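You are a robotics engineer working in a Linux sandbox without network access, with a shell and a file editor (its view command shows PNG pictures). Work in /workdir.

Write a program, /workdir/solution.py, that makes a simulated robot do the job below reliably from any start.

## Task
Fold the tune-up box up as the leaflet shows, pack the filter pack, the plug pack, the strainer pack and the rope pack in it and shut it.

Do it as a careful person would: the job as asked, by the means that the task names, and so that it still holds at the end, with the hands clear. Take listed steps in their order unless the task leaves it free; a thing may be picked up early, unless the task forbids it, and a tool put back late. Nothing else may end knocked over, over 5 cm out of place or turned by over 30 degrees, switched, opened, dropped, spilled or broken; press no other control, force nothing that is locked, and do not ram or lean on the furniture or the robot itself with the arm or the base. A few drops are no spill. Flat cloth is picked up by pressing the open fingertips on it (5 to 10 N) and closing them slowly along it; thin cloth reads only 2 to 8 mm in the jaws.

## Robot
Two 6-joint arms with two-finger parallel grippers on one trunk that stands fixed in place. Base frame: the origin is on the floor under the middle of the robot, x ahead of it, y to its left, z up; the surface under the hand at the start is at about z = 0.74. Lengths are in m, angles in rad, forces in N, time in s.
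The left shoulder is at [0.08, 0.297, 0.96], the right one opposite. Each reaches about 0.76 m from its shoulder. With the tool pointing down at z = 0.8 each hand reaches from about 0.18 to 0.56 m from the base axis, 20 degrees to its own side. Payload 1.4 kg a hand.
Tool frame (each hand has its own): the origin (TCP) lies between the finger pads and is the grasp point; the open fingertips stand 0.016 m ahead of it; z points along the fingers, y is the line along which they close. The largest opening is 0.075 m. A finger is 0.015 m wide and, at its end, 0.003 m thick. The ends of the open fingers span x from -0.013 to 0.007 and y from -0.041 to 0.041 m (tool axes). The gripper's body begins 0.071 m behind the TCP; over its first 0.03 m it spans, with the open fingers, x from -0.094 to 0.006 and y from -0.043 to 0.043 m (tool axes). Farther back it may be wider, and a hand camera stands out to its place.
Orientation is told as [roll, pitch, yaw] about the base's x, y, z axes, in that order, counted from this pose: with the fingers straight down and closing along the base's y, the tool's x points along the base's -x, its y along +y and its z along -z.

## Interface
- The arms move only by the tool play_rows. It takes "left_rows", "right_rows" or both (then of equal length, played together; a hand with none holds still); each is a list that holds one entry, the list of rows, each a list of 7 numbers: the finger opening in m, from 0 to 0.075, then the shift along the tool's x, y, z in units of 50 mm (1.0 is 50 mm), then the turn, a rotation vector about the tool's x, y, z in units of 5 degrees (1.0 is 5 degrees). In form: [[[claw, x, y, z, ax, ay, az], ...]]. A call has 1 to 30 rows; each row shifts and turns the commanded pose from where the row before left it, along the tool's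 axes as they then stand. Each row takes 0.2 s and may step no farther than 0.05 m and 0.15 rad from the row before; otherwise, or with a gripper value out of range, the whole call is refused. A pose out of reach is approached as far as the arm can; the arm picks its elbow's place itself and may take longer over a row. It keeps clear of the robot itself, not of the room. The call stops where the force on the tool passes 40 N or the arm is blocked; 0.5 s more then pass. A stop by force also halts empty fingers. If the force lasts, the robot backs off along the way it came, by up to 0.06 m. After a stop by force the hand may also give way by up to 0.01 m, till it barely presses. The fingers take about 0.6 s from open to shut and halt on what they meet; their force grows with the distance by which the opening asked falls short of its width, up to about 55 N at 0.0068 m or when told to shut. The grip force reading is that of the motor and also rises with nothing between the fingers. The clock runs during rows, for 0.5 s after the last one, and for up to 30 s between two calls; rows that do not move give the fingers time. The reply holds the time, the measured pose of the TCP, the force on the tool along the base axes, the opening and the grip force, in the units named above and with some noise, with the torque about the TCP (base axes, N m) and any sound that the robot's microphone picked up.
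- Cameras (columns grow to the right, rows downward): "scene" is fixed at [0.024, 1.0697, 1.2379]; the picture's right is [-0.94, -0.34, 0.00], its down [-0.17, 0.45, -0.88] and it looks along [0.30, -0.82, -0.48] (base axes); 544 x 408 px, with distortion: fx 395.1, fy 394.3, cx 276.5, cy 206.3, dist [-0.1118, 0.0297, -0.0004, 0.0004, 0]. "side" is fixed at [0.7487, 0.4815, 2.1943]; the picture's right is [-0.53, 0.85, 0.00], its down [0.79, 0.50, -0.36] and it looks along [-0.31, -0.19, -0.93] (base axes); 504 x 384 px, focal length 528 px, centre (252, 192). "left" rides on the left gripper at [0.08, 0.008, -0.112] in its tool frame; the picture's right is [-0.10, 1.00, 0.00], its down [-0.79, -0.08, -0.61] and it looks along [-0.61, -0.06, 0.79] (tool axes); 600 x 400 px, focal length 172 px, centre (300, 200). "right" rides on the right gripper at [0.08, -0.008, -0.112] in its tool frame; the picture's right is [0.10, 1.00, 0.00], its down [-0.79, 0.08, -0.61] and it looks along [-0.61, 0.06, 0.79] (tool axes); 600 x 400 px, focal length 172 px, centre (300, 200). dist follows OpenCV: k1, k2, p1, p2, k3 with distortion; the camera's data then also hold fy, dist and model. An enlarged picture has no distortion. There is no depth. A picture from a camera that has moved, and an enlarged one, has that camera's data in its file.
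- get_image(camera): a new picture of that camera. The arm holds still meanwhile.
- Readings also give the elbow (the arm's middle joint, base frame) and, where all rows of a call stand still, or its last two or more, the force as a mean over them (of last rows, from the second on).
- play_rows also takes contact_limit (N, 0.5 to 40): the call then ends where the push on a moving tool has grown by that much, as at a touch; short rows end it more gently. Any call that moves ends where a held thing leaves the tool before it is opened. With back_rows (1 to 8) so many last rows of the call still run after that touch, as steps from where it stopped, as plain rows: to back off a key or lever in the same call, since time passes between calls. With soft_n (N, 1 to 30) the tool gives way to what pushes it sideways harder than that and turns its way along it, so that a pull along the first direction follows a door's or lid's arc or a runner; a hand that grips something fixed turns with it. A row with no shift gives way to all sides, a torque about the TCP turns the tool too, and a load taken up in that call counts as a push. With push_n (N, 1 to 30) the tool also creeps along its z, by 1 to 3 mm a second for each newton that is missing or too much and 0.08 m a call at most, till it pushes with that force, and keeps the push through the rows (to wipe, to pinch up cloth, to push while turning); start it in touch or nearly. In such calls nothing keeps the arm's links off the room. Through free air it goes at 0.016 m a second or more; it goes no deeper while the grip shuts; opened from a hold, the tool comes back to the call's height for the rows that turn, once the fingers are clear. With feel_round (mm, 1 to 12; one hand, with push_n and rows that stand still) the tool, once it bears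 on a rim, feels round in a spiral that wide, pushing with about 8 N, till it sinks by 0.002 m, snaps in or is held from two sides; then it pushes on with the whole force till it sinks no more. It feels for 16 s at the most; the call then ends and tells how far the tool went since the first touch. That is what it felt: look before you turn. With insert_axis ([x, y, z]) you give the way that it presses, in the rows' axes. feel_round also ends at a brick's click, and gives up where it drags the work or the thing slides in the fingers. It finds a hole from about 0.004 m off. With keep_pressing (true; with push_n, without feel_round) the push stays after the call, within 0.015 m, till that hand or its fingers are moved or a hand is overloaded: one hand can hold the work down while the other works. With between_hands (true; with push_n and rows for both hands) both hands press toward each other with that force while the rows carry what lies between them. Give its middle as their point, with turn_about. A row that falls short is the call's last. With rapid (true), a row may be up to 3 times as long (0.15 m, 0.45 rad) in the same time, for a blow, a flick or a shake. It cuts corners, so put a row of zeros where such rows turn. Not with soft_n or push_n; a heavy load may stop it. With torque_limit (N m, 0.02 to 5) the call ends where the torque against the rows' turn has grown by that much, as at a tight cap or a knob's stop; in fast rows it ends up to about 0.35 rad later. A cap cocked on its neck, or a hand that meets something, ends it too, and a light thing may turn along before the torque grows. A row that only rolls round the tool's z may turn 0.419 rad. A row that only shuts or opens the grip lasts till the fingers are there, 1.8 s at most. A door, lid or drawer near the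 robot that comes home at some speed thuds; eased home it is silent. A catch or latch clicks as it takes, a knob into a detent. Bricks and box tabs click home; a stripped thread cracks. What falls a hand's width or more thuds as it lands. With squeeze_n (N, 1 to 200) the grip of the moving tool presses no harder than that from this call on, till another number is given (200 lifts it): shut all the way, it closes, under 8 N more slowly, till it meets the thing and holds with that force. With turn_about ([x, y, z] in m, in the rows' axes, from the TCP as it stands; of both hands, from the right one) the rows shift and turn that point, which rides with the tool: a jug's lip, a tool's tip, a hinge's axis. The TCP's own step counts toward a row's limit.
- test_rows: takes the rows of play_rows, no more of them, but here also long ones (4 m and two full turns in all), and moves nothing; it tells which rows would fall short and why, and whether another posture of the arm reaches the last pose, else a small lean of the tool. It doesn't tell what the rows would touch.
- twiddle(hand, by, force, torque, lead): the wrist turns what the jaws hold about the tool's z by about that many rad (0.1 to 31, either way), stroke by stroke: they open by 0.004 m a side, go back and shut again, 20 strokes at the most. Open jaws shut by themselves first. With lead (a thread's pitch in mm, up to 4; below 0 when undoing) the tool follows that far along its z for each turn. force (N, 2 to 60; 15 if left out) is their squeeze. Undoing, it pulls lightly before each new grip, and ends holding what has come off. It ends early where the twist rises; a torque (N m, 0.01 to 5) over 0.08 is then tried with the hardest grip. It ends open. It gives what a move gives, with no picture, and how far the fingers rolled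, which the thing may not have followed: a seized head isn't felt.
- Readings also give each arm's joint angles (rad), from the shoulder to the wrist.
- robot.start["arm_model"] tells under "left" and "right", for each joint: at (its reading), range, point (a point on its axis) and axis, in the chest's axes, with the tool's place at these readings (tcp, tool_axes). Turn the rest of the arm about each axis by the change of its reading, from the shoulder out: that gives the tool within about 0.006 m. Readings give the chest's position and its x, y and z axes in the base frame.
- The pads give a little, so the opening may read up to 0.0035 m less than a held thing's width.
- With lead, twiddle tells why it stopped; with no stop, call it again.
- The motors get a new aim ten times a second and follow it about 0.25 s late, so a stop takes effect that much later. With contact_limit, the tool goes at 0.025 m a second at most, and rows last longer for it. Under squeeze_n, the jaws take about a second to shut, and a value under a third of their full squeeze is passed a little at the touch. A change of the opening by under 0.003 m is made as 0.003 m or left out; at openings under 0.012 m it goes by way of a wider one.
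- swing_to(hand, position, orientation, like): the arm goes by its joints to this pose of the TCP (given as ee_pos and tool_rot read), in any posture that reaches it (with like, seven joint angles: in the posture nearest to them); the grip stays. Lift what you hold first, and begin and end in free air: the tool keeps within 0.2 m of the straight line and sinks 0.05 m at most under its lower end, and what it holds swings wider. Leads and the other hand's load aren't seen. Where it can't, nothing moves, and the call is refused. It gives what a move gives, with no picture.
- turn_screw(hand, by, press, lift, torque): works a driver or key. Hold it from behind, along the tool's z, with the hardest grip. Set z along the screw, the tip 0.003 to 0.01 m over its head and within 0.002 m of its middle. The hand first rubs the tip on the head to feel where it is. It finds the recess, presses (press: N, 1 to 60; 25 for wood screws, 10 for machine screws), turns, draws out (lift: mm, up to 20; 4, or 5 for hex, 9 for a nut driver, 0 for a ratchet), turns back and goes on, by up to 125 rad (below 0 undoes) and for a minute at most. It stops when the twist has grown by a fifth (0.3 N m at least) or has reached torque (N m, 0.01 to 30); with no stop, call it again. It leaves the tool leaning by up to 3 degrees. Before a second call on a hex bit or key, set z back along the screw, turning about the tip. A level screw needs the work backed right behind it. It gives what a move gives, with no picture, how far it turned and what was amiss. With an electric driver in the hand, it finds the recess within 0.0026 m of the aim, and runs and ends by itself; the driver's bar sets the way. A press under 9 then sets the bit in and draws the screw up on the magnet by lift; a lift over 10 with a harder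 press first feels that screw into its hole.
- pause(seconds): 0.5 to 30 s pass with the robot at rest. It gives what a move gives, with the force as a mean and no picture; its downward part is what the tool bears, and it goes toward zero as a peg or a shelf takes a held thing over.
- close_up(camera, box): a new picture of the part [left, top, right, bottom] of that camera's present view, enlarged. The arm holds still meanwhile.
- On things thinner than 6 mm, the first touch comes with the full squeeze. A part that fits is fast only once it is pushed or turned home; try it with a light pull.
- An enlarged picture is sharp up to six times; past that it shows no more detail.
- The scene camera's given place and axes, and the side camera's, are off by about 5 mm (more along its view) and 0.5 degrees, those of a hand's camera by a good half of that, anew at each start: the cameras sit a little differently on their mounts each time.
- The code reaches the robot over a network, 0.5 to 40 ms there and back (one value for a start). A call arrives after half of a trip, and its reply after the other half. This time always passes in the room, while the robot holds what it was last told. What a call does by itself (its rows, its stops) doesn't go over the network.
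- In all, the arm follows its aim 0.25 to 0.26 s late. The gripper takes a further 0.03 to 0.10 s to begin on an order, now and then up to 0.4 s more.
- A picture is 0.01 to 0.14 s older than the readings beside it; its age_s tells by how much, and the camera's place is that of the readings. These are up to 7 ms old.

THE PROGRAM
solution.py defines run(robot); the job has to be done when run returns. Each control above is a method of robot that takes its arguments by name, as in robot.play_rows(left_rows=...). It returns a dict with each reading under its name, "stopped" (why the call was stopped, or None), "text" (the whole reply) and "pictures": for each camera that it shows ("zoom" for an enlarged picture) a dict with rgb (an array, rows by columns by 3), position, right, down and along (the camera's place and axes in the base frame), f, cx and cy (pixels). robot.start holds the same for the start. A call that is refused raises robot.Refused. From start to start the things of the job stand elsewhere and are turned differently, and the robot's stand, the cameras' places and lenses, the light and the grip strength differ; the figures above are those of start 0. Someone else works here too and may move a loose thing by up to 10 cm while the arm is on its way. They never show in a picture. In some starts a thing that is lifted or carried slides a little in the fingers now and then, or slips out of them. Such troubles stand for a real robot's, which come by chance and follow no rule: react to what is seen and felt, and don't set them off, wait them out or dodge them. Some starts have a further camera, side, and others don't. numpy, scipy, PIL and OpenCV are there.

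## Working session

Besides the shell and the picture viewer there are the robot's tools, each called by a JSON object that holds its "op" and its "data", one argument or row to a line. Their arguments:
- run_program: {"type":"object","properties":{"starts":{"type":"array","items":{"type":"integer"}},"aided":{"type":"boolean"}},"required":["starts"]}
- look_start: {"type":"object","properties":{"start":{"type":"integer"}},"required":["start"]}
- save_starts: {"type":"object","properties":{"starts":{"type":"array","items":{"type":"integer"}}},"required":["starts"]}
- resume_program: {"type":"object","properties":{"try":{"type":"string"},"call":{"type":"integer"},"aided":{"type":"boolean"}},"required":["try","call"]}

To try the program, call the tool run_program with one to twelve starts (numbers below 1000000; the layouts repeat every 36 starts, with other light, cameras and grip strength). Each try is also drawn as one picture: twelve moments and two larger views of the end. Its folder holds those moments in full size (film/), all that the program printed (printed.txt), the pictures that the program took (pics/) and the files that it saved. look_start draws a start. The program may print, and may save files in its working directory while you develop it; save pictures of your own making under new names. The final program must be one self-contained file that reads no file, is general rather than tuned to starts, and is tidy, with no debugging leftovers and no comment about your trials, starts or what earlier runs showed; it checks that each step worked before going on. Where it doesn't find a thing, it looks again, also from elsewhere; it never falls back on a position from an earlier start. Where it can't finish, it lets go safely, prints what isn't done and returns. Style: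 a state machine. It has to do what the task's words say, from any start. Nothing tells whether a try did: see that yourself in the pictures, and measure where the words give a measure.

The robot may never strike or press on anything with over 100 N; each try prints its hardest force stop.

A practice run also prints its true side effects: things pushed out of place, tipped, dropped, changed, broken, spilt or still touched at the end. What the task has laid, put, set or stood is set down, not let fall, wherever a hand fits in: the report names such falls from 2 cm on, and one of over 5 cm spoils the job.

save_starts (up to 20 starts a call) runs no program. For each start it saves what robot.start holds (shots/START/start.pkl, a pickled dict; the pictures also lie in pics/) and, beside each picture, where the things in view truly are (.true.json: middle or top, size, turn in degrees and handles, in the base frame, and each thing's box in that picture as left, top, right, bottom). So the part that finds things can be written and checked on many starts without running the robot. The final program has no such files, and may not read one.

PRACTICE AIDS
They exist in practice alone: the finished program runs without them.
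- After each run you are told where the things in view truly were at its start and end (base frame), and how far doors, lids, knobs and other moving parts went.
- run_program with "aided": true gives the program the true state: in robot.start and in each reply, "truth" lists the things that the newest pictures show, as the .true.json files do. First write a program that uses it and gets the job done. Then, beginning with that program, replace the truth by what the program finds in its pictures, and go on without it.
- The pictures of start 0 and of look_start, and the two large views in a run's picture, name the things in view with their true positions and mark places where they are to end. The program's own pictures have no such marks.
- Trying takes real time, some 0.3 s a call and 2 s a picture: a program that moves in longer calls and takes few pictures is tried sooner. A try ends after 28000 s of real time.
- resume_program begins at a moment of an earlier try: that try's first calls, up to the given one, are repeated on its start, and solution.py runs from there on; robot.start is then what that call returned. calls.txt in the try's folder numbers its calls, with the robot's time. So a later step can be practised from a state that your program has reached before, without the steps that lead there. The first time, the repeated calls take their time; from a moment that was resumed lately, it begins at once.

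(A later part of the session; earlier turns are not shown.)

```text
truly, parts that move: tune-up box left side turns from 90 (shut) to 0 (open) degrees: 0 at the start, 0 to 137.8 on the way, 90.1 at the end; tune-up box left back ear turns from 90 (shut) to 0 (open) degrees: 0 at the start, -4.8 to 141.3 on the way, 89.5 at the end; tune-up box left front ear turns from 90 (shut) to 0 (open) degrees: -0 at the start, -4.7 to 141.7 on the way, 89.6 at the end; tune-up box back wall turns from 90 (shut) to 0 (open) degrees: -0 at the start, -0 to 90.5 on the way, 87.7 at the end; tune-up box left lid wing turns from 90 (shut) to 0 (open) degrees: 0 at the start, 0 to 157.9 on the way, 93.5 at the end; tune-up box front wall turns from 90 (shut) to 0 (open) degrees: -0 at the start, -0.1 to 90.7 on the way, 89.5 at the end; tune-up box wall top turns from 90 (shut) to 0 (open) degrees: -0 at the start, -0 to 81.2 on the way, 81 at the end; tune-up box lid turns from 90 (shut) to 0 (open) degrees: 0 at the start, -0.8 to 92.8 on the way, 92.8 at the end
make_room: the plug pack is not where it was
The box is folded, packed and shut.

start 98: the program ran to its end; ended at 1507 s after 924 calls; force stops 0; side effects: none; picture: runs/129_start98/film.png
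truly, at the start (base frame, m): tune-up box middle [0.362, 0.246, 0.741], turned 38.0 degrees; filter pack middle [0.231, 0.006, 0.753], turned 0.0 degrees; tune-up box inside top [0.36, 0.247, 0.743], turned 38.0 degrees; plug pack middle [0.244, -0.099, 0.752], turned -35.0 degrees; strainer pack middle [0.424, -0.038, 0.754], turned 147.0 degrees; rope pack middle [0.338, -0.013, 0.752], turned -84.0 degrees; tune-up box left front ear middle [0.334, 0.081, 0.741], turned to -0.0 degrees (shut 90.0, open 0.0); tune-up box left side middle [0.265, 0.17, 0.741], turned to 0.0 degrees (shut 90.0, open 0.0); tune-up box front wall middle [0.431, 0.157, 0.741], turned to -0.0 degrees (shut 90.0, open 0.0); tune-up box back wall middle [0.292, 0.335, 0.741], turned to -0.0 degrees (shut 90.0, open 0.0); tune-up box wall top middle [0.45, 0.133, 0.741], turned to -0.0 degrees (shut 90.0, open 0.0); tune-up box left back ear middle [0.195, 0.259, 0.741], turned to 0.0 degrees (shut 90.0, open 0.0); tune-up box right side middle [0.458, 0.322, 0.741], turned to 0.0 degrees (shut 90.0, open 0.0); tune-up box inner wall middle [0.468, 0.11, 0.741], turned to -0.0 degrees (shut 90.0, open 0.0); tune-up box right front ear middle [0.528, 0.233, 0.741], turned to -0.0 degrees (shut 90.0, open 0.0); tune-up box right back ear middle [0.389, 0.41, 0.741], turned to 0.0 degrees (shut 90.0, open 0.0)
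truly, at the end (base frame, m): tune-up box middle [0.381, 0.004, 0.741], turned 3.0 degrees; filter pack middle [0.406, -0.026, 0.756], turned 3.0 degrees; plug pack middle [0.324, -0.022, 0.755], turned 93.0 degrees; tune-up box left front ear middle [0.318, -0.083, 0.768], turned to 89.6 degrees (shut 90.0, open 0.0); tune-up box left back ear middle [0.31, 0.084, 0.768], turned to 89.5 degrees (shut 90.0, open 0.0); tune-up box wall top middle [0.385, -0.079, 0.795], turned to 84.5 degrees (shut 90.0, open 0.0); tune-up box back wall middle [0.377, 0.092, 0.768], turned to 87.7 degrees (shut 90.0, open 0.0); tune-up box front wall middle [0.385, -0.083, 0.768], turned to 89.5 degrees (shut 90.0, open 0.0); tune-up box inner wall middle [0.385, -0.076, 0.769], turned to 94.6 degrees (shut 90.0, open 0.0); tune-up box right front ear middle [0.452, -0.076, 0.768], turned to 89.6 degrees (shut 90.0, open 0.0); box folding leaflet middle [0.661, 0.357, 0.873], turned -79.0 degrees; tune-up box left lid wing middle [0.29, 0.004, 0.771], turned to 92.4 degrees (shut 90.0, open 0.0); tune-up box left side middle [0.285, -0.001, 0.768], turned to 90.4 degrees (shut 90.0, open 0.0); tune-up box lid middle [0.381, 0.011, 0.792], turned to 93.9 degrees (shut 90.0, open 0.0)
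truly, parts that move: tune-up box left front ear turns from 90 (shut) to 0 (open) degrees: -0 at the start, -7.7 to 139.6 on the way, 89.6 at the end; tune-up box left side turns from 90 (shut) to 0 (open) degrees: 0 at the start, 0 to 139.8 on the way, 90.4 at the end; tune-up box front wall turns from 90 (shut) to 0 (open) degrees: -0 at the start, -0.1 to 90.8 on the way, 89.5 at the end; tune-up box back wall turns from 90 (shut) to 0 (open) degrees: -0 at the start, -0.1 to 90.5 on the way, 87.7 at the end; tune-up box wall top turns from 90 (shut) to 0 (open) degrees: -0 at the start, -0 to 84.7 on the way, 84.5 at the end; tune-up box left back ear turns from 90 (shut) to 0 (open) degrees: 0 at the start, -7.9 to 148.4 on the way, 89.5 at the end; tune-up box right side turns from 90 (shut) to 0 (open) degrees: 0 at the start, 0 to 136.6 on the way, 89.6 at the end; tune-up box inner wall turns from 90 (shut) to 0 (open) degrees: -0 at the start, -0.2 to 120.8 on the way, 94.6 at the end
The box is folded, packed and shut.

start 99: the program ran to its end; ended at 1699 s after 1007 calls; force stops 1, the hardest at 43 N; side effects: none; picture: runs/129_start99/film.png
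truly, at the start (base frame, m): tune-up box middle [0.346, 0.22, 0.741], turned 22.0 degrees; filter pack middle [0.248, -0.121, 0.753], turned 109.0 degrees; tune-up box inside top [0.346, 0.222, 0.743], turned 22.0 degrees; plug pack middle [0.503, -0.164, 0.752], turned -136.0 degrees; strainer pack middle [0.619, -0.057, 0.754], turned 110.0 degrees; rope pack middle [0.474, -0.03, 0.752], turned 116.0 degrees; tune-up box front wall middle [0.39, 0.116, 0.741], turned to -0.0 degrees (shut 90.0, open 0.0); tune-up box wall top middle [0.401, 0.088, 0.741], turned to -0.0 degrees (shut 90.0, open 0.0); tune-up box inner wall middle [0.412, 0.061, 0.741], turned to -0.0 degrees (shut 90.0, open 0.0); tune-up box left front ear middle [0.276, 0.069, 0.741], turned to -0.0 degrees (shut 90.0, open 0.0); tune-up box left side middle [0.233, 0.173, 0.741], turned to 0.0 degrees (shut 90.0, open 0.0); tune-up box right front ear middle [0.503, 0.163, 0.741], turned to 0.0 degrees (shut 90.0, open 0.0); tune-up box right side middle [0.46, 0.267, 0.741], turned to 0.0 degrees (shut 90.0, open 0.0); tune-up box back wall middle [0.303, 0.325, 0.741], turned to -0.0 degrees (shut 90.0, open 0.0); tune-up box left back ear middle [0.19, 0.277, 0.741], turned to 0.0 degrees (shut 90.0, open 0.0); tune-up box right back ear middle [0.417, 0.371, 0.741], turned to 0.0 degrees (shut 90.0, open 0.0)
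truly, at the end (base frame, m): tune-up box middle [0.383, -0.03, 0.741], turned 1.0 degrees; filter pack middle [0.408, -0.056, 0.756], turned -179.0 degrees; plug pack middle [0.327, -0.056, 0.755], turned -89.0 degrees; strainer pack middle [0.343, 0.017, 0.758], turned 1.0 degrees; rope pack middle [0.425, 0.01, 0.755], turned 1.0 degrees; tune-up box left front ear middle [0.317, -0.115, 0.768], turned to 89.6 degrees (shut 90.0, open 0.0); tune-up box wall top middle [0.384, -0.114, 0.795], turned to 83.0 degrees (shut 90.0, open 0.0); tune-up box front wall middle [0.384, -0.117, 0.768], turned to 89.5 degrees (shut 90.0, open 0.0); tune-up box inner wall middle [0.384, -0.11, 0.769], turned to 96.2 degrees (shut 90.0, open 0.0); tune-up box lid flap middle [0.384, -0.106, 0.77], turned to 86.5 degrees (shut 90.0, open 0.0); tune-up box left back ear middle [0.314, 0.052, 0.768], turned to 89.5 degrees (shut 90.0, open 0.0); tune-up box right front ear middle [0.452, -0.113, 0.768], turned to 89.6 degrees (shut 90.0, open 0.0); tune-up box back wall middle [0.381, 0.057, 0.768], turned to 87.7 degrees (shut 90.0, open 0.0); tune-up box left side middle [0.286, -0.032, 0.768], turned to 89.9 degrees (shut 90.0, open 0.0); tune-up box left lid wing middle [0.29, -0.028, 0.772], turned to 88.1 degrees (shut 90.0, open 0.0); box folding leaflet middle [0.626, 0.27, 0.873], turned -89.0 degrees
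truly, parts that move: tune-up box front wall turns from 90 (shut) to 0 (open) degrees: -0 at the start, -0.1 to 92.9 on the way, 89.5 at the end; tune-up box wall top turns from 90 (shut) to 0 (open) degrees: -0 at the start, -0 to 83.2 on the way, 83 at the end; tune-up box inner wall turns from 90 (shut) to 0 (open) degrees: -0 at the start, -0.2 to 121.9 on the way, 96.2 at the end; tune-up box left front ear turns from 90 (shut) to 0 (open) degrees: -0 at the start, -2.3 to 129.5 on the way, 89.6 at the end; tune-up box left side turns from 90 (shut) to 0 (open) degrees: 0 at the start, 0 to 137 on the way, 89.9 at the end; tune-up box right front ear turns from 90 (shut) to 0 (open) degrees: 0 at the start, -4.2 to 141.8 on the way, 89.6 at the end; tune-up box right side turns from 90 (shut) to 0 (open) degrees: 0 at the start, 0 to 137.5 on the way, 89.4 at the end; tune-up box back wall turns from 90 (shut) to 0 (open) degrees: -0 at the start, -0.1 to 90.5 on the way, 87.7 at the end
fold_lid_edges: the arm was stopped: stopped in row 2 (left hand): the force on the tool passed its limit at 43 N (the readings are from after the stop); the commanded pose is now the measured one
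The box is folded, packed and shut.

start 101: the program ran to its end; ended at 1761 s after 1220 calls; force stops 0; side effects: none; picture: runs/129_start101/film.png
truly, at the start (base frame, m): tune-up box middle [0.499, 0.169, 0.741], turned 12.0 degrees; filter pack middle [0.417, -0.308, 0.753], turned -27.0 degrees; tune-up box inside top [0.498, 0.171, 0.743], turned 12.0 degrees; plug pack middle [0.691, -0.25, 0.752], turned 6.0 degrees; strainer pack middle [0.632, -0.181, 0.754], turned -81.0 degrees; rope pack middle [0.522, -0.125, 0.752], turned 20.0 degrees; tune-up box left front ear middle [0.402, 0.034, 0.741], turned to -0.0 degrees (shut 90.0, open 0.0); tune-up box left side middle [0.378, 0.144, 0.741], turned to 0.0 degrees (shut 90.0, open 0.0); tune-up box left back ear middle [0.355, 0.254, 0.741], turned to 0.0 degrees (shut 90.0, open 0.0); tune-up box front wall middle [0.522, 0.059, 0.741], turned to -0.0 degrees (shut 90.0, open 0.0); tune-up box wall top middle [0.529, 0.029, 0.741], turned to -0.0 degrees (shut 90.0, open 0.0); tune-up box inner wall middle [0.535, 0.001, 0.741], turned to -0.0 degrees (shut 90.0, open 0.0); tune-up box back wall middle [0.475, 0.28, 0.741], turned to -0.0 degrees (shut 90.0, open 0.0); tune-up box left lid wing middle [0.341, 0.365, 0.741], turned to 0.0 degrees (shut 90.0, open 0.0); tune-up box lid middle [0.452, 0.386, 0.741], turned to 0.0 degrees (shut 90.0, open 0.0)
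truly, at the end (base frame, m): tune-up box middle [0.371, -0.034, 0.741], turned -1.0 degrees; filter pack middle [0.395, -0.063, 0.756], turned -1.0 degrees; tune-up box inside top [0.371, -0.032, 0.743], turned -1.0 degrees; plug pack middle [0.353, -0.329, 0.752], turned 0.0 degrees; strainer pack middle [0.632, -0.181, 0.754], turned -81.0 degrees; rope pack middle [0.494, -0.478, 0.752], turned -1.0 degrees; tune-up box lid flap middle [0.375, 0.23, 0.886], turned to 57.6 degrees (shut 90.0, open 0.0); tune-up box left lid wing middle [0.283, 0.156, 0.837], turned to 92.4 degrees (shut 90.0, open 0.0); tune-up box lid middle [0.374, 0.163, 0.818], turned to -0.8 degrees (shut 90.0, open 0.0); tune-up box left front ear middle [0.303, -0.116, 0.768], turned to 89.6 degrees (shut 90.0, open 0.0); tune-up box right lid wing middle [0.465, 0.154, 0.837], turned to 91.9 degrees (shut 90.0, open 0.0); tune-up box wall top middle [0.37, -0.117, 0.795], turned to 82.0 degrees (shut 90.0, open 0.0); tune-up box front wall middle [0.37, -0.121, 0.768], turned to 89.5 degrees (shut 90.0, open 0.0); tune-up box inner wall middle [0.37, -0.114, 0.769], turned to 97.1 degrees (shut 90.0, open 0.0); tune-up box left back ear middle [0.305, 0.052, 0.768], turned to 85.5 degrees (shut 90.0, open 0.0); tune-up box back wall middle [0.373, 0.075, 0.757], turned to 35.2 degrees (shut 90.0, open 0.0)
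truly, parts that move: tune-up box left front ear turns from 90 (shut) to 0 (open) degrees: -0 at the start, -1.1 to 140.5 on the way, 89.6 at the end; tune-up box left side turns from 90 (shut) to 0 (open) degrees: 0 at the start, 0 to 134.8 on the way, 89.8 at the end; tune-up box left back ear turns from 90 (shut) to 0 (open) degrees: 0 at the start, -1.9 to 142.6 on the way, 85.5 at the end; tune-up box front wall turns from 90 (shut) to 0 (open) degrees: -0 at the start, -0.1 to 91.5 on the way, 89.5 at the end; tune-up box wall top turns from 90 (shut) to 0 (open) degrees: -0 at the start, -0.1 to 82.2 on the way, 82 at the end; tune-up box inner wall turns from 90 (shut) to 0 (open) degrees: -0 at the start, -0.4 to 121.4 on the way, 97.1 at the end; tune-up box back wall turns from 90 (shut) to 0 (open) degrees: -0 at the start, -0.2 to 90.5 on the way, 35.2 at the end; tune-up box left lid wing turns from 90 (shut) to 0 (open) degrees: 0 at the start, 0 to 154.9 on the way, 92.4 at the end
raise_sides: the near side did not bend
roll_front_wall: the ridge did not bend
pack: the plug pack is not in the fingers
pack: the plug pack is not in the fingers
pack: the plug pack is not in the fingers
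pack: the plug pack is not in the fingers
pack: the plug pack is not in the fingers
pack: the plug pack is not in the fingers
pack: the plug pack is not in the fingers
pack: the plug pack is not in the fingers
pack: the plug pack is not in the fingers
pack: the plug pack is not in the fingers
pack: the plug pack is not in the fingers
pack: the plug pack is not in the fingers
pack: the plug pack is not in the fingers
pack: the plug pack is not in the fingers
pack: the plug pack is not in the fingers
pack: the plug pack is not in the fingers
pack: the plug pack is not in the fingers
pack: the plug pack is not in the fingers
pack: the plug pack is not in the fingers
pack: the plug pack is not in the fingers
pack: the plug pack is not in the fingers
pack: the plug pack is not in the fingers
pack: the plug pack is not in the fingers
pack: the plug pack is not in the fingers
Not done: stopped at 'pack' (can't get over the troubles).

start 102: the program ran to its end; ended at 1727 s after 1062 calls; force stops 3, the hardest at 49 N; side effects: none; picture: runs/129_start102/film.png
truly, at the start (base frame, m): tune-up box middle [0.412, 0.357, 0.741], turned -12.0 degrees; filter pack middle [0.291, -0.113, 0.753], turned 83.0 degrees; tune-up box inside top [0.412, 0.358, 0.743], turned -12.0 degrees; plug pack middle [0.414, -0.114, 0.752], turned 102.0 degrees; strainer pack middle [0.358, 0.054, 0.754], turned 26.0 degrees; rope pack middle [0.503, 0.046, 0.752], turned -143.0 degrees; tune-up box left front ear middle [0.268, 0.272, 0.741], turned to -0.0 degrees (shut 90.0, open 0.0); tune-up box left side middle [0.292, 0.383, 0.741], turned to 0.0 degrees (shut 90.0, open 0.0); tune-up box front wall middle [0.388, 0.246, 0.741], turned to -0.0 degrees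 (shut 90.0, open 0.0); tune-up box wall top middle [0.382, 0.217, 0.741], turned to -0.0 degrees (shut 90.0, open 0.0); tune-up box inner wall middle [0.376, 0.188, 0.741], turned to -0.0 degrees (shut 90.0, open 0.0); tune-up box left back ear middle [0.316, 0.492, 0.741], turned to 0.0 degrees (shut 90.0, open 0.0); tune-up box right front ear middle [0.508, 0.221, 0.741], turned to -0.0 degrees (shut 90.0, open 0.0); tune-up box back wall middle [0.436, 0.467, 0.741], turned to -0.0 degrees (shut 90.0, open 0.0); tune-up box right side middle [0.532, 0.331, 0.741], turned to 0.0 degrees (shut 90.0, open 0.0); tune-up box right back ear middle [0.556, 0.441, 0.741], turned to 0.0 degrees (shut 90.0, open 0.0)
truly, at the end (base frame, m): tune-up box middle [0.381, -0.057, 0.741], turned -5.0 degrees; filter pack middle [0.401, -0.088, 0.756], turned -5.0 degrees; tune-up box inside top [0.381, -0.055, 0.743], turned -5.0 degrees; plug pack middle [0.323, -0.075, 0.755], turned -96.0 degrees; strainer pack middle [0.346, -0.006, 0.757], turned -6.0 degrees; rope pack middle [0.427, -0.023, 0.755], turned 175.0 degrees; tune-up box left front ear middle [0.306, -0.134, 0.768], turned to 89.6 degrees (shut 90.0, open 0.0); tune-up box wall top middle [0.374, -0.14, 0.794], turned to 91.4 degrees (shut 90.0, open 0.0); tune-up box front wall middle [0.373, -0.143, 0.768], turned to 89.5 degrees (shut 90.0, open 0.0); tune-up box lid flap middle [0.374, -0.132, 0.778], turned to 88.7 degrees (shut 90.0, open 0.0); tune-up box inner wall middle [0.374, -0.136, 0.768], turned to 87.8 degrees (shut 90.0, open 0.0); tune-up box right front ear middle [0.441, -0.146, 0.768], turned to 89.6 degrees (shut 90.0, open 0.0); tune-up box left lid wing middle [0.289, -0.046, 0.777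], turned to 89.7 degrees (shut 90.0, open 0.0); tune-up box left side middle [0.284, -0.048, 0.768], turned to 89.4 degrees (shut 90.0, open 0.0); tune-up box lid middle [0.381, -0.049, 0.797], turned to 90.7 degrees (shut 90.0, open 0.0); tune-up box left back ear middle [0.321, 0.032, 0.768], turned to 89.4 degrees (shut 90.0, open 0.0)
truly, parts that move: tune-up box left front ear turns from 90 (shut) to 0 (open) degrees: -0 at the start, -0.3 to 138.5 on the way, 89.6 at the end; tune-up box left side turns from 90 (shut) to 0 (open) degrees: 0 at the start, 0 to 134.5 on the way, 89.4 at the end; tune-up box front wall turns from 90 (shut) to 0 (open) degrees: -0 at the start, -0.1 to 93.5 on the way, 89.5 at the end; tune-up box wall top turns from 90 (shut) to 0 (open) degrees: -0 at the start, -0 to 91.6 on the way, 91.4 at the end; tune-up box inner wall turns from 90 (shut) to 0 (open) degrees: -0 at the start, -0.1 to 127 on the way, 87.8 at the end; tune-up box left back ear turns from 90 (shut) to 0 (open) degrees: 0 at the start, -0.4 to 140.2 on the way, 89.4 at the end; tune-up box right front ear turns from 90 (shut) to 0 (open) degrees: -0 at the start, -0.9 to 133.9 on the way, 89.6 at the end; tune-up box back wall turns from 90 (shut) to 0 (open) degrees: -0 at the start, -1.6 to 90.5 on the way, 87.5 at the end
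shut_lid: the arm was stopped: stopped in row 3 (right hand): the force on the tool passed its limit at 47 N (the readings are from after the stop); the commanded pose is now the measured one
shut_lid: the arm was stopped: stopped in row 3 (right hand): the force on the tool passed its limit at 48 N (the readings are from after the stop); the commanded pose is now the measured one
shut_lid: the arm was stopped: stopped in row 3 (right hand): the force on the tool passed its limit at 49 N (the readings are from after the stop); the commanded pose is now the measured one
The box is folded, packed and shut.

start 103: the program ran to its end; ended at 1416 s after 857 calls; force stops 0; side effects: none; picture: runs/129_start103/film.png
truly, at the start (base frame, m): tune-up box middle [0.452, 0.263, 0.741], turned -25.0 degrees; filter pack middle [0.452, -0.213, 0.753], turned -14.0 degrees; tune-up box inside top [0.453, 0.264, 0.743], turned -25.0 degrees; plug pack middle [0.367, -0.031, 0.752], turned 57.0 degrees; strainer pack middle [0.477, -0.026, 0.754], turned -116.0 degrees; rope pack middle [0.581, -0.08, 0.752], turned -53.0 degrees; tune-up box left front ear middle [0.294, 0.212, 0.741], turned to -0.0 degrees (shut 90.0, open 0.0); tune-up box wall top middle [0.393, 0.133, 0.741], turned to -0.0 degrees (shut 90.0, open 0.0); tune-up box inner wall middle [0.38, 0.106, 0.741], turned to 0.0 degrees (shut 90.0, open 0.0); tune-up box front wall middle [0.405, 0.16, 0.741], turned to -0.0 degrees (shut 90.0, open 0.0); tune-up box left side middle [0.34, 0.314, 0.741], turned to 0.0 degrees (shut 90.0, open 0.0); tune-up box right front ear middle [0.517, 0.109, 0.741], turned to -0.0 degrees (shut 90.0, open 0.0); tune-up box left back ear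 middle [0.387, 0.416, 0.741], turned to 0.0 degrees (shut 90.0, open 0.0); tune-up box right side middle [0.564, 0.211, 0.741], turned to 0.0 degrees (shut 90.0, open 0.0); tune-up box back wall middle [0.499, 0.366, 0.741], turned to -0.0 degrees (shut 90.0, open 0.0); tune-up box right back ear middle [0.611, 0.314, 0.741], turned to 0.0 degrees (shut 90.0, open 0.0)
truly, at the end (base frame, m): tune-up box middle [0.453, -0.03, 0.741], turned 10.0 degrees; filter pack middle [0.49, -0.451, 0.753], turned 0.0 degrees; tune-up box inside top [0.452, -0.029, 0.743], turned 10.0 degrees; plug pack middle [0.333, -0.426, 0.752], turned 90.0 degrees; strainer pack middle [0.612, -0.405, 0.754], turned 179.0 degrees; rope pack middle [0.431, -0.353, 0.752], turned 179.0 degrees; tune-up box left side middle [0.358, -0.048, 0.768], turned to 90.4 degrees (shut 90.0, open 0.0); tune-up box left front ear middle [0.402, -0.125, 0.768], turned to 89.6 degrees (shut 90.0, open 0.0); tune-up box wall top middle [0.468, -0.113, 0.795], turned to 84.1 degrees (shut 90.0, open 0.0); tune-up box inner wall middle [0.467, -0.109, 0.769], turned to 95.1 degrees (shut 90.0, open 0.0); tune-up box front wall middle [0.468, -0.116, 0.768], turned to 89.5 degrees (shut 90.0, open 0.0); tune-up box left back ear middle [0.371, 0.041, 0.768], turned to 86.4 degrees (shut 90.0, open 0.0); tune-up box right front ear middle [0.534, -0.1, 0.769], turned to 89.6 degrees (shut 90.0, open 0.0); tune-up box back wall middle [0.433, 0.076, 0.757], turned to 34.9 degrees (shut 90.0, open 0.0); tune-up box right side middle [0.548, -0.013, 0.768], turned to 88.9 degrees (shut 90.0, open 0.0); tune-up box right back ear middle [0.504, 0.067, 0.769], turned to 84.3 degrees (shut 90.0, open 0.0)
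truly, parts that move: tune-up box left front ear turns from 90 (shut) to 0 (open) degrees: -0 at the start, -6 to 139.9 on the way, 89.6 at the end; tune-up box wall top turns from 90 (shut) to 0 (open) degrees: -0 at the start, -0 to 84.2 on the way, 84.1 at the end; tune-up box inner wall turns from 90 (shut) to 0 (open) degrees: 0 at the start, -0.1 to 122.6 on the way, 95.1 at the end; tune-up box front wall turns from 90 (shut) to 0 (open) degrees: -0 at the start, -0.1 to 91.1 on the way, 89.5 at the end; tune-up box left side turns from 90 (shut) to 0 (open) degrees: 0 at the start, 0 to 138.6 on the way, 90.4 at the end; tune-up box right front ear turns from 90 (shut) to 0 (open) degrees: -0 at the start, -6.7 to 147.8 on the way, 89.6 at the end; tune-up box left back ear turns from 90 (shut) to 0 (open) degrees: 0 at the start, -6.1 to 138.2 on the way, 86.4 at the end; tune-up box right side turns from 90 (shut) to 0 (open) degrees: 0 at the start, 0 to 139.3 on the way, 88.9 at the end
make_room: the arm was stopped on its way: stopped in row 14 (right hand): the held thing left the tool; the commanded pose is now the measured one
set_tray_down: no room to pack the rope pack
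set_tray_down: no free way for the arm
set_tray_down: no free way for the arm
set_tray_down: no free way for the arm
set_tray_down: no free way for the arm
set_tray_down: no free way for the arm
set_tray_down: no free way for the arm
set_tray_down: no free way for the arm
set_tray_down: no free way for the arm
set_tray_down: no free way for the arm
set_tray_down: no free way for the arm
set_tray_down: no free way for the arm
set_tray_down: no free way for the arm
set_tray_down: no free way for the arm
set_tray_down: no free way for the arm
set_tray_down: no free way for the arm
set_tray_down: no free way for the arm
set_tray_down: no free way for the arm
set_tray_down: no free way for the arm
set_tray_down: no free way for the arm
set_tray_down: no free way for the arm
set_tray_down: no free way for the arm
set_tray_down: no free way for the arm
set_tray_down: no free way for the arm
set_tray_down: no free way for the arm
Not done: stopped at 'set tray down' (can't get over the troubles).

start 104: the program ran to its end; ended at 1226 s after 792 calls; force stops 4, the hardest at 40 N; side effects: none; picture: runs/129_start104/film.png
truly, at the start (base frame, m): tune-up box middle [0.472, 0.219, 0.741], turned 26.0 degrees; filter pack middle [0.395, -0.249, 0.753], turned -122.0 degrees; tune-up box inside top [0.471, 0.22, 0.743], turned 26.0 degrees; plug pack middle [0.695, -0.119, 0.752], turned -175.0 degrees; strainer pack middle [0.561, -0.057, 0.754], turned 178.0 degrees; rope pack middle [0.483, -0.14, 0.752], turned -154.0 degrees; tune-up box left side middle [0.361, 0.166, 0.741], turned to 0.0 degrees (shut 90.0, open 0.0); tune-up box left front ear middle [0.409, 0.064, 0.741], turned to -0.0 degrees (shut 90.0, open 0.0); tune-up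 box left back ear middle [0.312, 0.268, 0.741], turned to 0.0 degrees (shut 90.0, open 0.0); tune-up box front wall middle [0.521, 0.117, 0.741], turned to -0.0 degrees (shut 90.0, open 0.0); tune-up box wall top middle [0.534, 0.09, 0.741], turned to -0.0 degrees (shut 90.0, open 0.0); tune-up box left lid wing middle [0.273, 0.373, 0.741], turned to 0.0 degrees (shut 90.0, open 0.0); tune-up box inner wall middle [0.546, 0.063, 0.741], turned to -0.0 degrees (shut 90.0, open 0.0); tune-up box back wall middle [0.423, 0.321, 0.741], turned to -0.0 degrees (shut 90.0, open 0.0); tune-up box lid middle [0.377, 0.419, 0.741], turned to -0.0 degrees (shut 90.0, open 0.0)
truly, at the end (base frame, m): tune-up box middle [0.396, -0.024, 0.742], turned -8.0 degrees; filter pack middle [0.373, -0.431, 0.753], turned 179.0 degrees; tune-up box inside top [0.397, -0.023, 0.743], turned -8.0 degrees; plug pack middle [0.695, -0.119, 0.752], turned -175.0 degrees; strainer pack middle [0.625, -0.463, 0.754], turned -179.0 degrees; rope pack middle [0.498, -0.432, 0.752], turned -90.0 degrees; tune-up box left lid wing middle [0.317, 0.214, 0.742], turned to 0.0 degrees (shut 90.0, open 0.0); tune-up box lid flap middle [0.443, 0.297, 0.742], turned to 0.0 degrees (shut 90.0, open 0.0); tune-up box inner wall middle [0.378, -0.153, 0.781], turned to 69.8 degrees (shut 90.0, open 0.0); tune-up box wall top middle [0.376, -0.164, 0.756], turned to 37.4 degrees (shut 90.0, open 0.0); tune-up box lid middle [0.428, 0.195, 0.741], turned to -0.0 degrees (shut 90.0, open 0.0); tune-up box left front ear middle [0.313, -0.1, 0.772], turned to 83.7 degrees (shut 90.0, open 0.0); tune-up box front wall middle [0.38, -0.136, 0.747], turned to 12.4 degrees (shut 90.0, open 0.0); tune-up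 box left back ear middle [0.338, 0.073, 0.772], turned to 80.2 degrees (shut 90.0, open 0.0); tune-up box right front ear middle [0.455, -0.12, 0.772], turned to 84.8 degrees (shut 90.0, open 0.0); tune-up box back wall middle [0.412, 0.088, 0.741], turned to -0.0 degrees (shut 90.0, open 0.0)
truly, parts that move: tune-up box left side turns from 90 (shut) to 0 (open) degrees: 0 at the start, 0 to 140.6 on the way, 81.8 at the end; tune-up box left front ear turns from 90 (shut) to 0 (open) degrees: -0 at the start, -9.4 to 141.5 on the way, 83.7 at the end; tune-up box left back ear turns from 90 (shut) to 0 (open) degrees: 0 at the start, -9.6 to 136.8 on the way, 80.2 at the end; tune-up box front wall turns from 90 (shut) to 0 (open) degrees: -0 at the start, -0.1 to 90.8 on the way, 12.4 at the end; tune-up box wall top turns from 90 (shut) to 0 (open) degrees: -0 at the start, -0.1 to 71.2 on the way, 37.4 at the end; tune-up box left lid wing turns from 90 (shut) to 0 (open) degrees: 0 at the start, 0 to 0 on the way, 0 at the end; tune-up box inner wall turns from 90 (shut) to 0 (open) degrees: -0 at the start, -0.3 to 121.7 on the way, 69.8 at the end; tune-up box back wall turns from 90 (shut) to 0 (open) degrees: -0 at the start, -0.1 to 1.9 on the way, -0 at the end
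make_room: the rope pack is not in the fingers
Not done: stopped at 'roll front wall' (can't lock the front wall).

start 105: the program ran to its end; ended at 1530 s after 917 calls; force stops 0; side effects: none; picture: runs/129_start105/film.png
truly, at the start (base frame, m): tune-up box middle [0.532, 0.104, 0.741], turned 20.0 degrees; filter pack middle [0.45, -0.179, 0.753], turned 13.0 degrees; tune-up box inside top [0.532, 0.106, 0.743], turned 20.0 degrees; plug pack middle [0.586, -0.282, 0.752], turned 172.0 degrees; strainer pack middle [0.712, -0.195, 0.754], turned 53.0 degrees; rope pack middle [0.353, -0.066, 0.752], turned 151.0 degrees; tune-up box left side middle [0.416, 0.063, 0.741], turned to 0.0 degrees (shut 90.0, open 0.0); tune-up box left back ear middle [0.379, 0.169, 0.741], turned to 0.0 degrees (shut 90.0, open 0.0); tune-up box left front ear middle [0.455, -0.043, 0.741], turned to -0.0 degrees (shut 90.0, open 0.0); tune-up box left lid wing middle [0.351, 0.278, 0.741], turned to 0.0 degrees (shut 90.0, open 0.0); tune-up box back wall middle [0.494, 0.211, 0.741], turned to -0.0 degrees (shut 90.0, open 0.0); tune-up box front wall middle [0.571, -0.003, 0.741], turned to -0.0 degrees (shut 90.0, open 0.0); tune-up box wall top middle [0.581, -0.031, 0.741], turned to -0.0 degrees (shut 90.0, open 0.0); tune-up box lid middle [0.458, 0.312, 0.741], turned to 0.0 degrees (shut 90.0, open 0.0); tune-up box inner wall middle [0.591, -0.058, 0.741], turned to -0.0 degrees (shut 90.0, open 0.0); tune-up box lid flap middle [0.423, 0.41, 0.741], turned to 0.0 degrees (shut 90.0, open 0.0)
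truly, at the end (base frame, m): tune-up box middle [0.386, -0.024, 0.741], turned 1.0 degrees; filter pack middle [0.412, -0.053, 0.756], turned 1.0 degrees; tune-up box inside top [0.386, -0.023, 0.743], turned 1.0 degrees; plug pack middle [0.329, -0.051, 0.755], turned -90.0 degrees; strainer pack middle [0.348, 0.023, 0.757], turned 0.0 degrees; rope pack middle [0.429, 0.015, 0.755], turned -179.0 degrees; tune-up box left front ear middle [0.32, -0.109, 0.768], turned to 89.6 degrees (shut 90.0, open 0.0); tune-up box wall top middle [0.388, -0.108, 0.795], turned to 81.8 degrees (shut 90.0, open 0.0); tune-up box front wall middle [0.388, -0.111, 0.768], turned to 89.5 degrees (shut 90.0, open 0.0); tune-up box inner wall middle [0.387, -0.104, 0.769], turned to 97.4 degrees (shut 90.0, open 0.0); tune-up box lid flap middle [0.387, -0.099, 0.771], turned to 87.0 degrees (shut 90.0, open 0.0); tune-up box left back ear middle [0.318, 0.058, 0.768], turned to 89.5 degrees (shut 90.0, open 0.0); tune-up box right front ear middle [0.455, -0.107, 0.768], turned to 89.6 degrees (shut 90.0, open 0.0); tune-up box back wall middle [0.385, 0.063, 0.768], turned to 87.6 degrees (shut 90.0, open 0.0); tune-up box left side middle [0.29, -0.026, 0.768], turned to 90.2 degrees (shut 90.0, open 0.0); tune-up box left lid wing middle [0.296, -0.022, 0.773], turned to 93.1 degrees (shut 90.0, open 0.0)
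truly, parts that move: tune-up box left side turns from 90 (shut) to 0 (open) degrees: 0 at the start, 0 to 135 on the way, 90.2 at the end; tune-up box left back ear turns from 90 (shut) to 0 (open) degrees: 0 at the start, -1 to 143.8 on the way, 89.5 at the end; tune-up box left front ear turns from 90 (shut) to 0 (open) degrees: -0 at the start, -1 to 136.5 on the way, 89.6 at the end; tune-up box left lid wing turns from 90 (shut) to 0 (open) degrees: 0 at the start, 0 to 157.5 on the way, 93.1 at the end; tune-up box back wall turns from 90 (shut) to 0 (open) degrees: -0 at the start, -0.1 to 90.5 on the way, 87.6 at the end; tune-up box front wall turns from 90 (shut) to 0 (open) degrees: -0 at the start, -0.1 to 91.1 on the way, 89.5 at the end; tune-up box wall top turns from 90 (shut) to 0 (open) degrees: -0 at the start, -0 to 82 on the way, 81.8 at the end; tune-up box lid turns from 90 (shut) to 0 (open) degrees: 0 at the start, -0.8 to 92.7 on the way, 92.7 at the end
The box is folded, packed and shut.

start 106: the program ran to its end; ended at 1692 s after 1086 calls; force stops 0; side effects: none; picture: runs/129_start106/film.png
truly, at the start (base frame, m): tune-up box middle [0.449, 0.25, 0.741], turned 17.0 degrees; filter pack middle [0.426, -0.223, 0.753], turned -5.0 degrees; tune-up box inside top [0.448, 0.251, 0.743], turned 17.0 degrees; plug pack middle [0.465, -0.091, 0.752], turned 6.0 degrees; strainer pack middle [0.311, -0.236, 0.754], turned -46.0 degrees; rope pack middle [0.602, -0.06, 0.752], turned 71.0 degrees; tune-up box left front ear middle [0.365, 0.106, 0.741], turned to -0.0 degrees (shut 90.0, open 0.0); tune-up box left side middle [0.331, 0.213, 0.741], turned to 0.0 degrees (shut 90.0, open 0.0); tune-up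 box front wall middle [0.483, 0.142, 0.741], turned to -0.0 degrees (shut 90.0, open 0.0); tune-up box left back ear middle [0.298, 0.32, 0.741], turned to 0.0 degrees (shut 90.0, open 0.0); tune-up box wall top middle [0.492, 0.113, 0.741], turned to -0.0 degrees (shut 90.0, open 0.0); tune-up box inner wall middle [0.501, 0.085, 0.741], turned to -0.0 degrees (shut 90.0, open 0.0); tune-up box back wall middle [0.415, 0.358, 0.741], turned to -0.0 degrees (shut 90.0, open 0.0); tune-up box left lid wing middle [0.274, 0.43, 0.741], turned to 0.0 degrees (shut 90.0, open 0.0); tune-up box right front ear middle [0.6, 0.179, 0.741], turned to -0.0 degrees (shut 90.0, open 0.0); tune-up box right side middle [0.566, 0.287, 0.741], turned to 0.0 degrees (shut 90.0, open 0.0)
truly, at the end (base frame, m): tune-up box middle [0.387, -0.026, 0.741], turned 1.0 degrees; filter pack middle [0.41, -0.054, 0.756], turned 1.0 degrees; tune-up box inside top [0.387, -0.024, 0.743], turned 1.0 degrees; plug pack middle [0.329, -0.051, 0.755], turned 91.0 degrees; strainer pack middle [0.344, 0.024, 0.757], turned 0.0 degrees; rope pack middle [0.43, 0.015, 0.755], turned 1.0 degrees; tune-up box left front ear middle [0.321, -0.11, 0.768], turned to 89.6 degrees (shut 90.0, open 0.0); tune-up box wall top middle [0.388, -0.109, 0.795], turned to 81.2 degrees (shut 90.0, open 0.0); tune-up box front wall middle [0.388, -0.113, 0.768], turned to 89.5 degrees (shut 90.0, open 0.0); tune-up box inner wall middle [0.388, -0.106, 0.769], turned to 98.0 degrees (shut 90.0, open 0.0); tune-up box lid flap middle [0.388, -0.101, 0.77], turned to 86.6 degrees (shut 90.0, open 0.0); tune-up box left back ear middle [0.318, 0.056, 0.768], turned to 89.5 degrees (shut 90.0, open 0.0); tune-up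 box right front ear middle [0.456, -0.108, 0.768], turned to 89.6 degrees (shut 90.0, open 0.0); tune-up box back wall middle [0.385, 0.062, 0.768], turned to 87.7 degrees (shut 90.0, open 0.0); tune-up box left side middle [0.29, -0.028, 0.768], turned to 90.1 degrees (shut 90.0, open 0.0); tune-up box left lid wing middle [0.296, -0.023, 0.773], turned to 92.2 degrees (shut 90.0, open 0.0)
truly, parts that move: tune-up box left front ear turns from 90 (shut) to 0 (open) degrees: -0 at the start, -5.2 to 143.6 on the way, 89.6 at the end; tune-up box left side turns from 90 (shut) to 0 (open) degrees: 0 at the start, 0 to 138.1 on the way, 90.1 at the end; tune-up box front wall turns from 90 (shut) to 0 (open) degrees: -0 at the start, -0.1 to 90.8 on the way, 89.5 at the end; tune-up box left back ear turns from 90 (shut) to 0 (open) degrees: 0 at the start, -5.3 to 140.2 on the way, 89.5 at the end; tune-up box wall top turns from 90 (shut) to 0 (open) degrees: -0 at the start, -0.3 to 81.3 on the way, 81.2 at the end; tune-up box inner wall turns from 90 (shut) to 0 (open) degrees: -0 at the start, -0 to 121 on the way, 98 at the end; tune-up box back wall turns from 90 (shut) to 0 (open) degrees: -0 at the start, -0.2 to 90.5 on the way, 87.7 at the end; tune-up box left lid wing turns from 90 (shut) to 0 (open) degrees: 0 at the start, 0 to 155.4 on the way, 92.2 at the end
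make_room: the filter pack is not where it was
raise_sides: the near side did not bend
The box is folded, packed and shut.

start 120: the program ran to its end; ended at 1595 s after 1002 calls; force stops 2, the hardest at 59 N; side effects: none; picture: runs/129_start120/film.png
truly, at the start (base frame, m): tune-up box middle [0.418, 0.307, 0.741], turned 9.0 degrees; filter pack middle [0.433, -0.122, 0.753], turned 108.0 degrees; tune-up box inside top [0.418, 0.308, 0.743], turned 9.0 degrees; plug pack middle [0.611, -0.141, 0.752], turned 5.0 degrees; strainer pack middle [0.599, -0.054, 0.754], turned -161.0 degrees; rope pack middle [0.501, 0.038, 0.752], turned -65.0 degrees; tune-up box left front ear middle [0.315, 0.175, 0.741], turned to -0.0 degrees (shut 90.0, open 0.0); tune-up box front wall middle [0.437, 0.195, 0.741], turned to -0.0 degrees (shut 90.0, open 0.0); tune-up box wall top middle [0.442, 0.166, 0.741], turned to -0.0 degrees (shut 90.0, open 0.0); tune-up box inner wall middle [0.446, 0.137, 0.741], turned to -0.0 degrees (shut 90.0, open 0.0); tune-up box left side middle [0.297, 0.286, 0.741], turned to 0.0 degrees (shut 90.0, open 0.0); tune-up box right front ear middle [0.558, 0.216, 0.741], turned to -0.0 degrees (shut 90.0, open 0.0); tune-up box left back ear middle [0.278, 0.397, 0.741], turned to 0.0 degrees (shut 90.0, open 0.0); tune-up box right side middle [0.54, 0.327, 0.741], turned to 0.0 degrees (shut 90.0, open 0.0); tune-up box back wall middle [0.399, 0.418, 0.741], turned to -0.0 degrees (shut 90.0, open 0.0); tune-up box right back ear middle [0.521, 0.438, 0.741], turned to 0.0 degrees (shut 90.0, open 0.0)
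truly, at the end (base frame, m): tune-up box middle [0.397, -0.015, 0.741], turned -1.0 degrees; filter pack middle [0.421, -0.046, 0.756], turned -1.0 degrees; tune-up box inside top [0.397, -0.013, 0.743], turned -1.0 degrees; plug pack middle [0.339, -0.046, 0.755], turned 88.0 degrees; strainer pack middle [0.363, 0.029, 0.757], turned 179.0 degrees; rope pack middle [0.442, 0.023, 0.755], turned 179.0 degrees; tune-up box left front ear middle [0.329, -0.097, 0.768], turned to 89.6 degrees (shut 90.0, open 0.0); tune-up box wall top middle [0.396, -0.098, 0.795], turned to 84.1 degrees (shut 90.0, open 0.0); tune-up box front wall middle [0.396, -0.101, 0.768], turned to 89.5 degrees (shut 90.0, open 0.0); tune-up box lid flap middle [0.396, -0.089, 0.791], turned to 91.3 degrees (shut 90.0, open 0.0); tune-up box inner wall middle [0.396, -0.094, 0.769], turned to 95.1 degrees (shut 90.0, open 0.0); tune-up box left back ear middle [0.331, 0.07, 0.768], turned to 89.4 degrees (shut 90.0, open 0.0); tune-up box right front ear middle [0.463, -0.099, 0.769], turned to 89.6 degrees (shut 90.0, open 0.0); tune-up box back wall middle [0.398, 0.073, 0.768], turned to 87.1 degrees (shut 90.0, open 0.0); tune-up box left lid wing middle [0.305, -0.011, 0.784], turned to 89.3 degrees (shut 90.0, open 0.0); tune-up box left side middle [0.3, -0.013, 0.768], turned to 89.8 degrees (shut 90.0, open 0.0)
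truly, parts that move: tune-up box left front ear turns from 90 (shut) to 0 (open) degrees: -0 at the start, -0 to 133.4 on the way, 89.6 at the end; tune-up box front wall turns from 90 (shut) to 0 (open) degrees: -0 at the start, -0.1 to 91.4 on the way, 89.5 at the end; tune-up box wall top turns from 90 (shut) to 0 (open) degrees: -0 at the start, -0 to 84.3 on the way, 84.1 at the end; tune-up box inner wall turns from 90 (shut) to 0 (open) degrees: -0 at the start, -0.1 to 121.6 on the way, 95.1 at the end; tune-up box left side turns from 90 (shut) to 0 (open) degrees: 0 at the start, 0 to 130.9 on the way, 89.8 at the end; tune-up box right front ear turns from 90 (shut) to 0 (open) degrees: -0 at the start, -2.2 to 143 on the way, 89.6 at the end; tune-up box left back ear turns from 90 (shut) to 0 (open) degrees: 0 at the start, 0 to 140 on the way, 89.4 at the end; tune-up box right side turns from 90 (shut) to 0 (open) degrees: 0 at the start, 0 to 136.1 on the way, 88.9 at the end
make_room: the plug pack is not in the fingers
make_room: the strainer pack is not where it was
raise_sides: the arm was stopped: stopped in row 4 (left hand): the force on the tool passed its limit at 56 N (the readings are from after the stop); the commanded pose is now the measured one
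pack: the arm was stopped: stopped in row 3 (right hand): the force on the tool passed its limit at 59 N (the readings are from after the stop); the commanded pose is now the measured one
pack: the rope pack is not where it was
The box is folded, packed and shut.
```

```bash
cd /workdir; head -c 600 runs/129_start101/calls.txt; ls runs/129_start101/pics | wc -l; ls runs/129_start101/pics | tail -8; tail -60 runs/129_start101/calls.txt | awk '{printf "%s:%s ",$1,$4}'
```

```text
1 0.1 s get_image
2 2.8 s get_image
3 3.2 s get_image
4 3.4 s get_image
5 3.5 s get_image
6 3.6 s get_image
7 5.2 s get_image
8 5.3 s close_up
9 5.6 s close_up
10 5.7 s close_up
11 8.4 s play_rows
12 11.3 s play_rows
13 11.4 s get_image
14 14.0 s play_rows
15 14.1 s get_image
16 17.1 s play_rows
17 17.1 s get_image
18 21.0 s play_rows
19 21.0 s get_image
20 25.7 s play_rows
21 25.8 s get_image
22 30.0 s play_rows
23 30.1 s get_image
24 34.5 s play_rows
25 34.5 s get_image
26 41.4 s play_rows
27 41.4 s get_image
28 45.8 s play_rows
29 49.8 s play_rows
30 49.9 s get_image
31 52.5 s play_rows
32 758
979_zoom.json
979_zoom.png
982_right.json
982_right.png
989_right.json
989_right.png
990_right.json
990_right.png
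1161:get_image 1162:close_up 1163:get_image 1164:play_rows 1165:play_rows 1166:close_up 1167:get_image 1168:get_image 1169:get_image 1170:close_up 1171:play_rows 1172:get_image 1173:close_up 1174:get_image 1175:play_rows 1176:play_rows 1177:close_up 1178:get_image 1179:get_image 1180:get_image 1181:close_up 1182:play_rows 1183:get_image 1184:close_up 1185:get_image 1186:play_rows 1187:play_rows 1188:close_up 1189:get_image 1190:get_image 1191:get_image 1192:close_up 1193:play_rows 1194:get_image 1195:close_up 1196:get_image 1197:play_rows 1198:play_rows 1199:close_up 1200:get_image 1201:get_image 1202:get_image 1203:close_up 1204:play_rows 1205:get_image 1206:close_up 1207:get_image 1208:play_rows 1209:play_rows 1210:play_rows 1211:get_image 1212:play_rows 1213:play_rows 1214:play_rows 1215:play_rows 1216:get_image 1217:play_rows 1218:play_rows 1219:play_rows 1220:play_rows 
```

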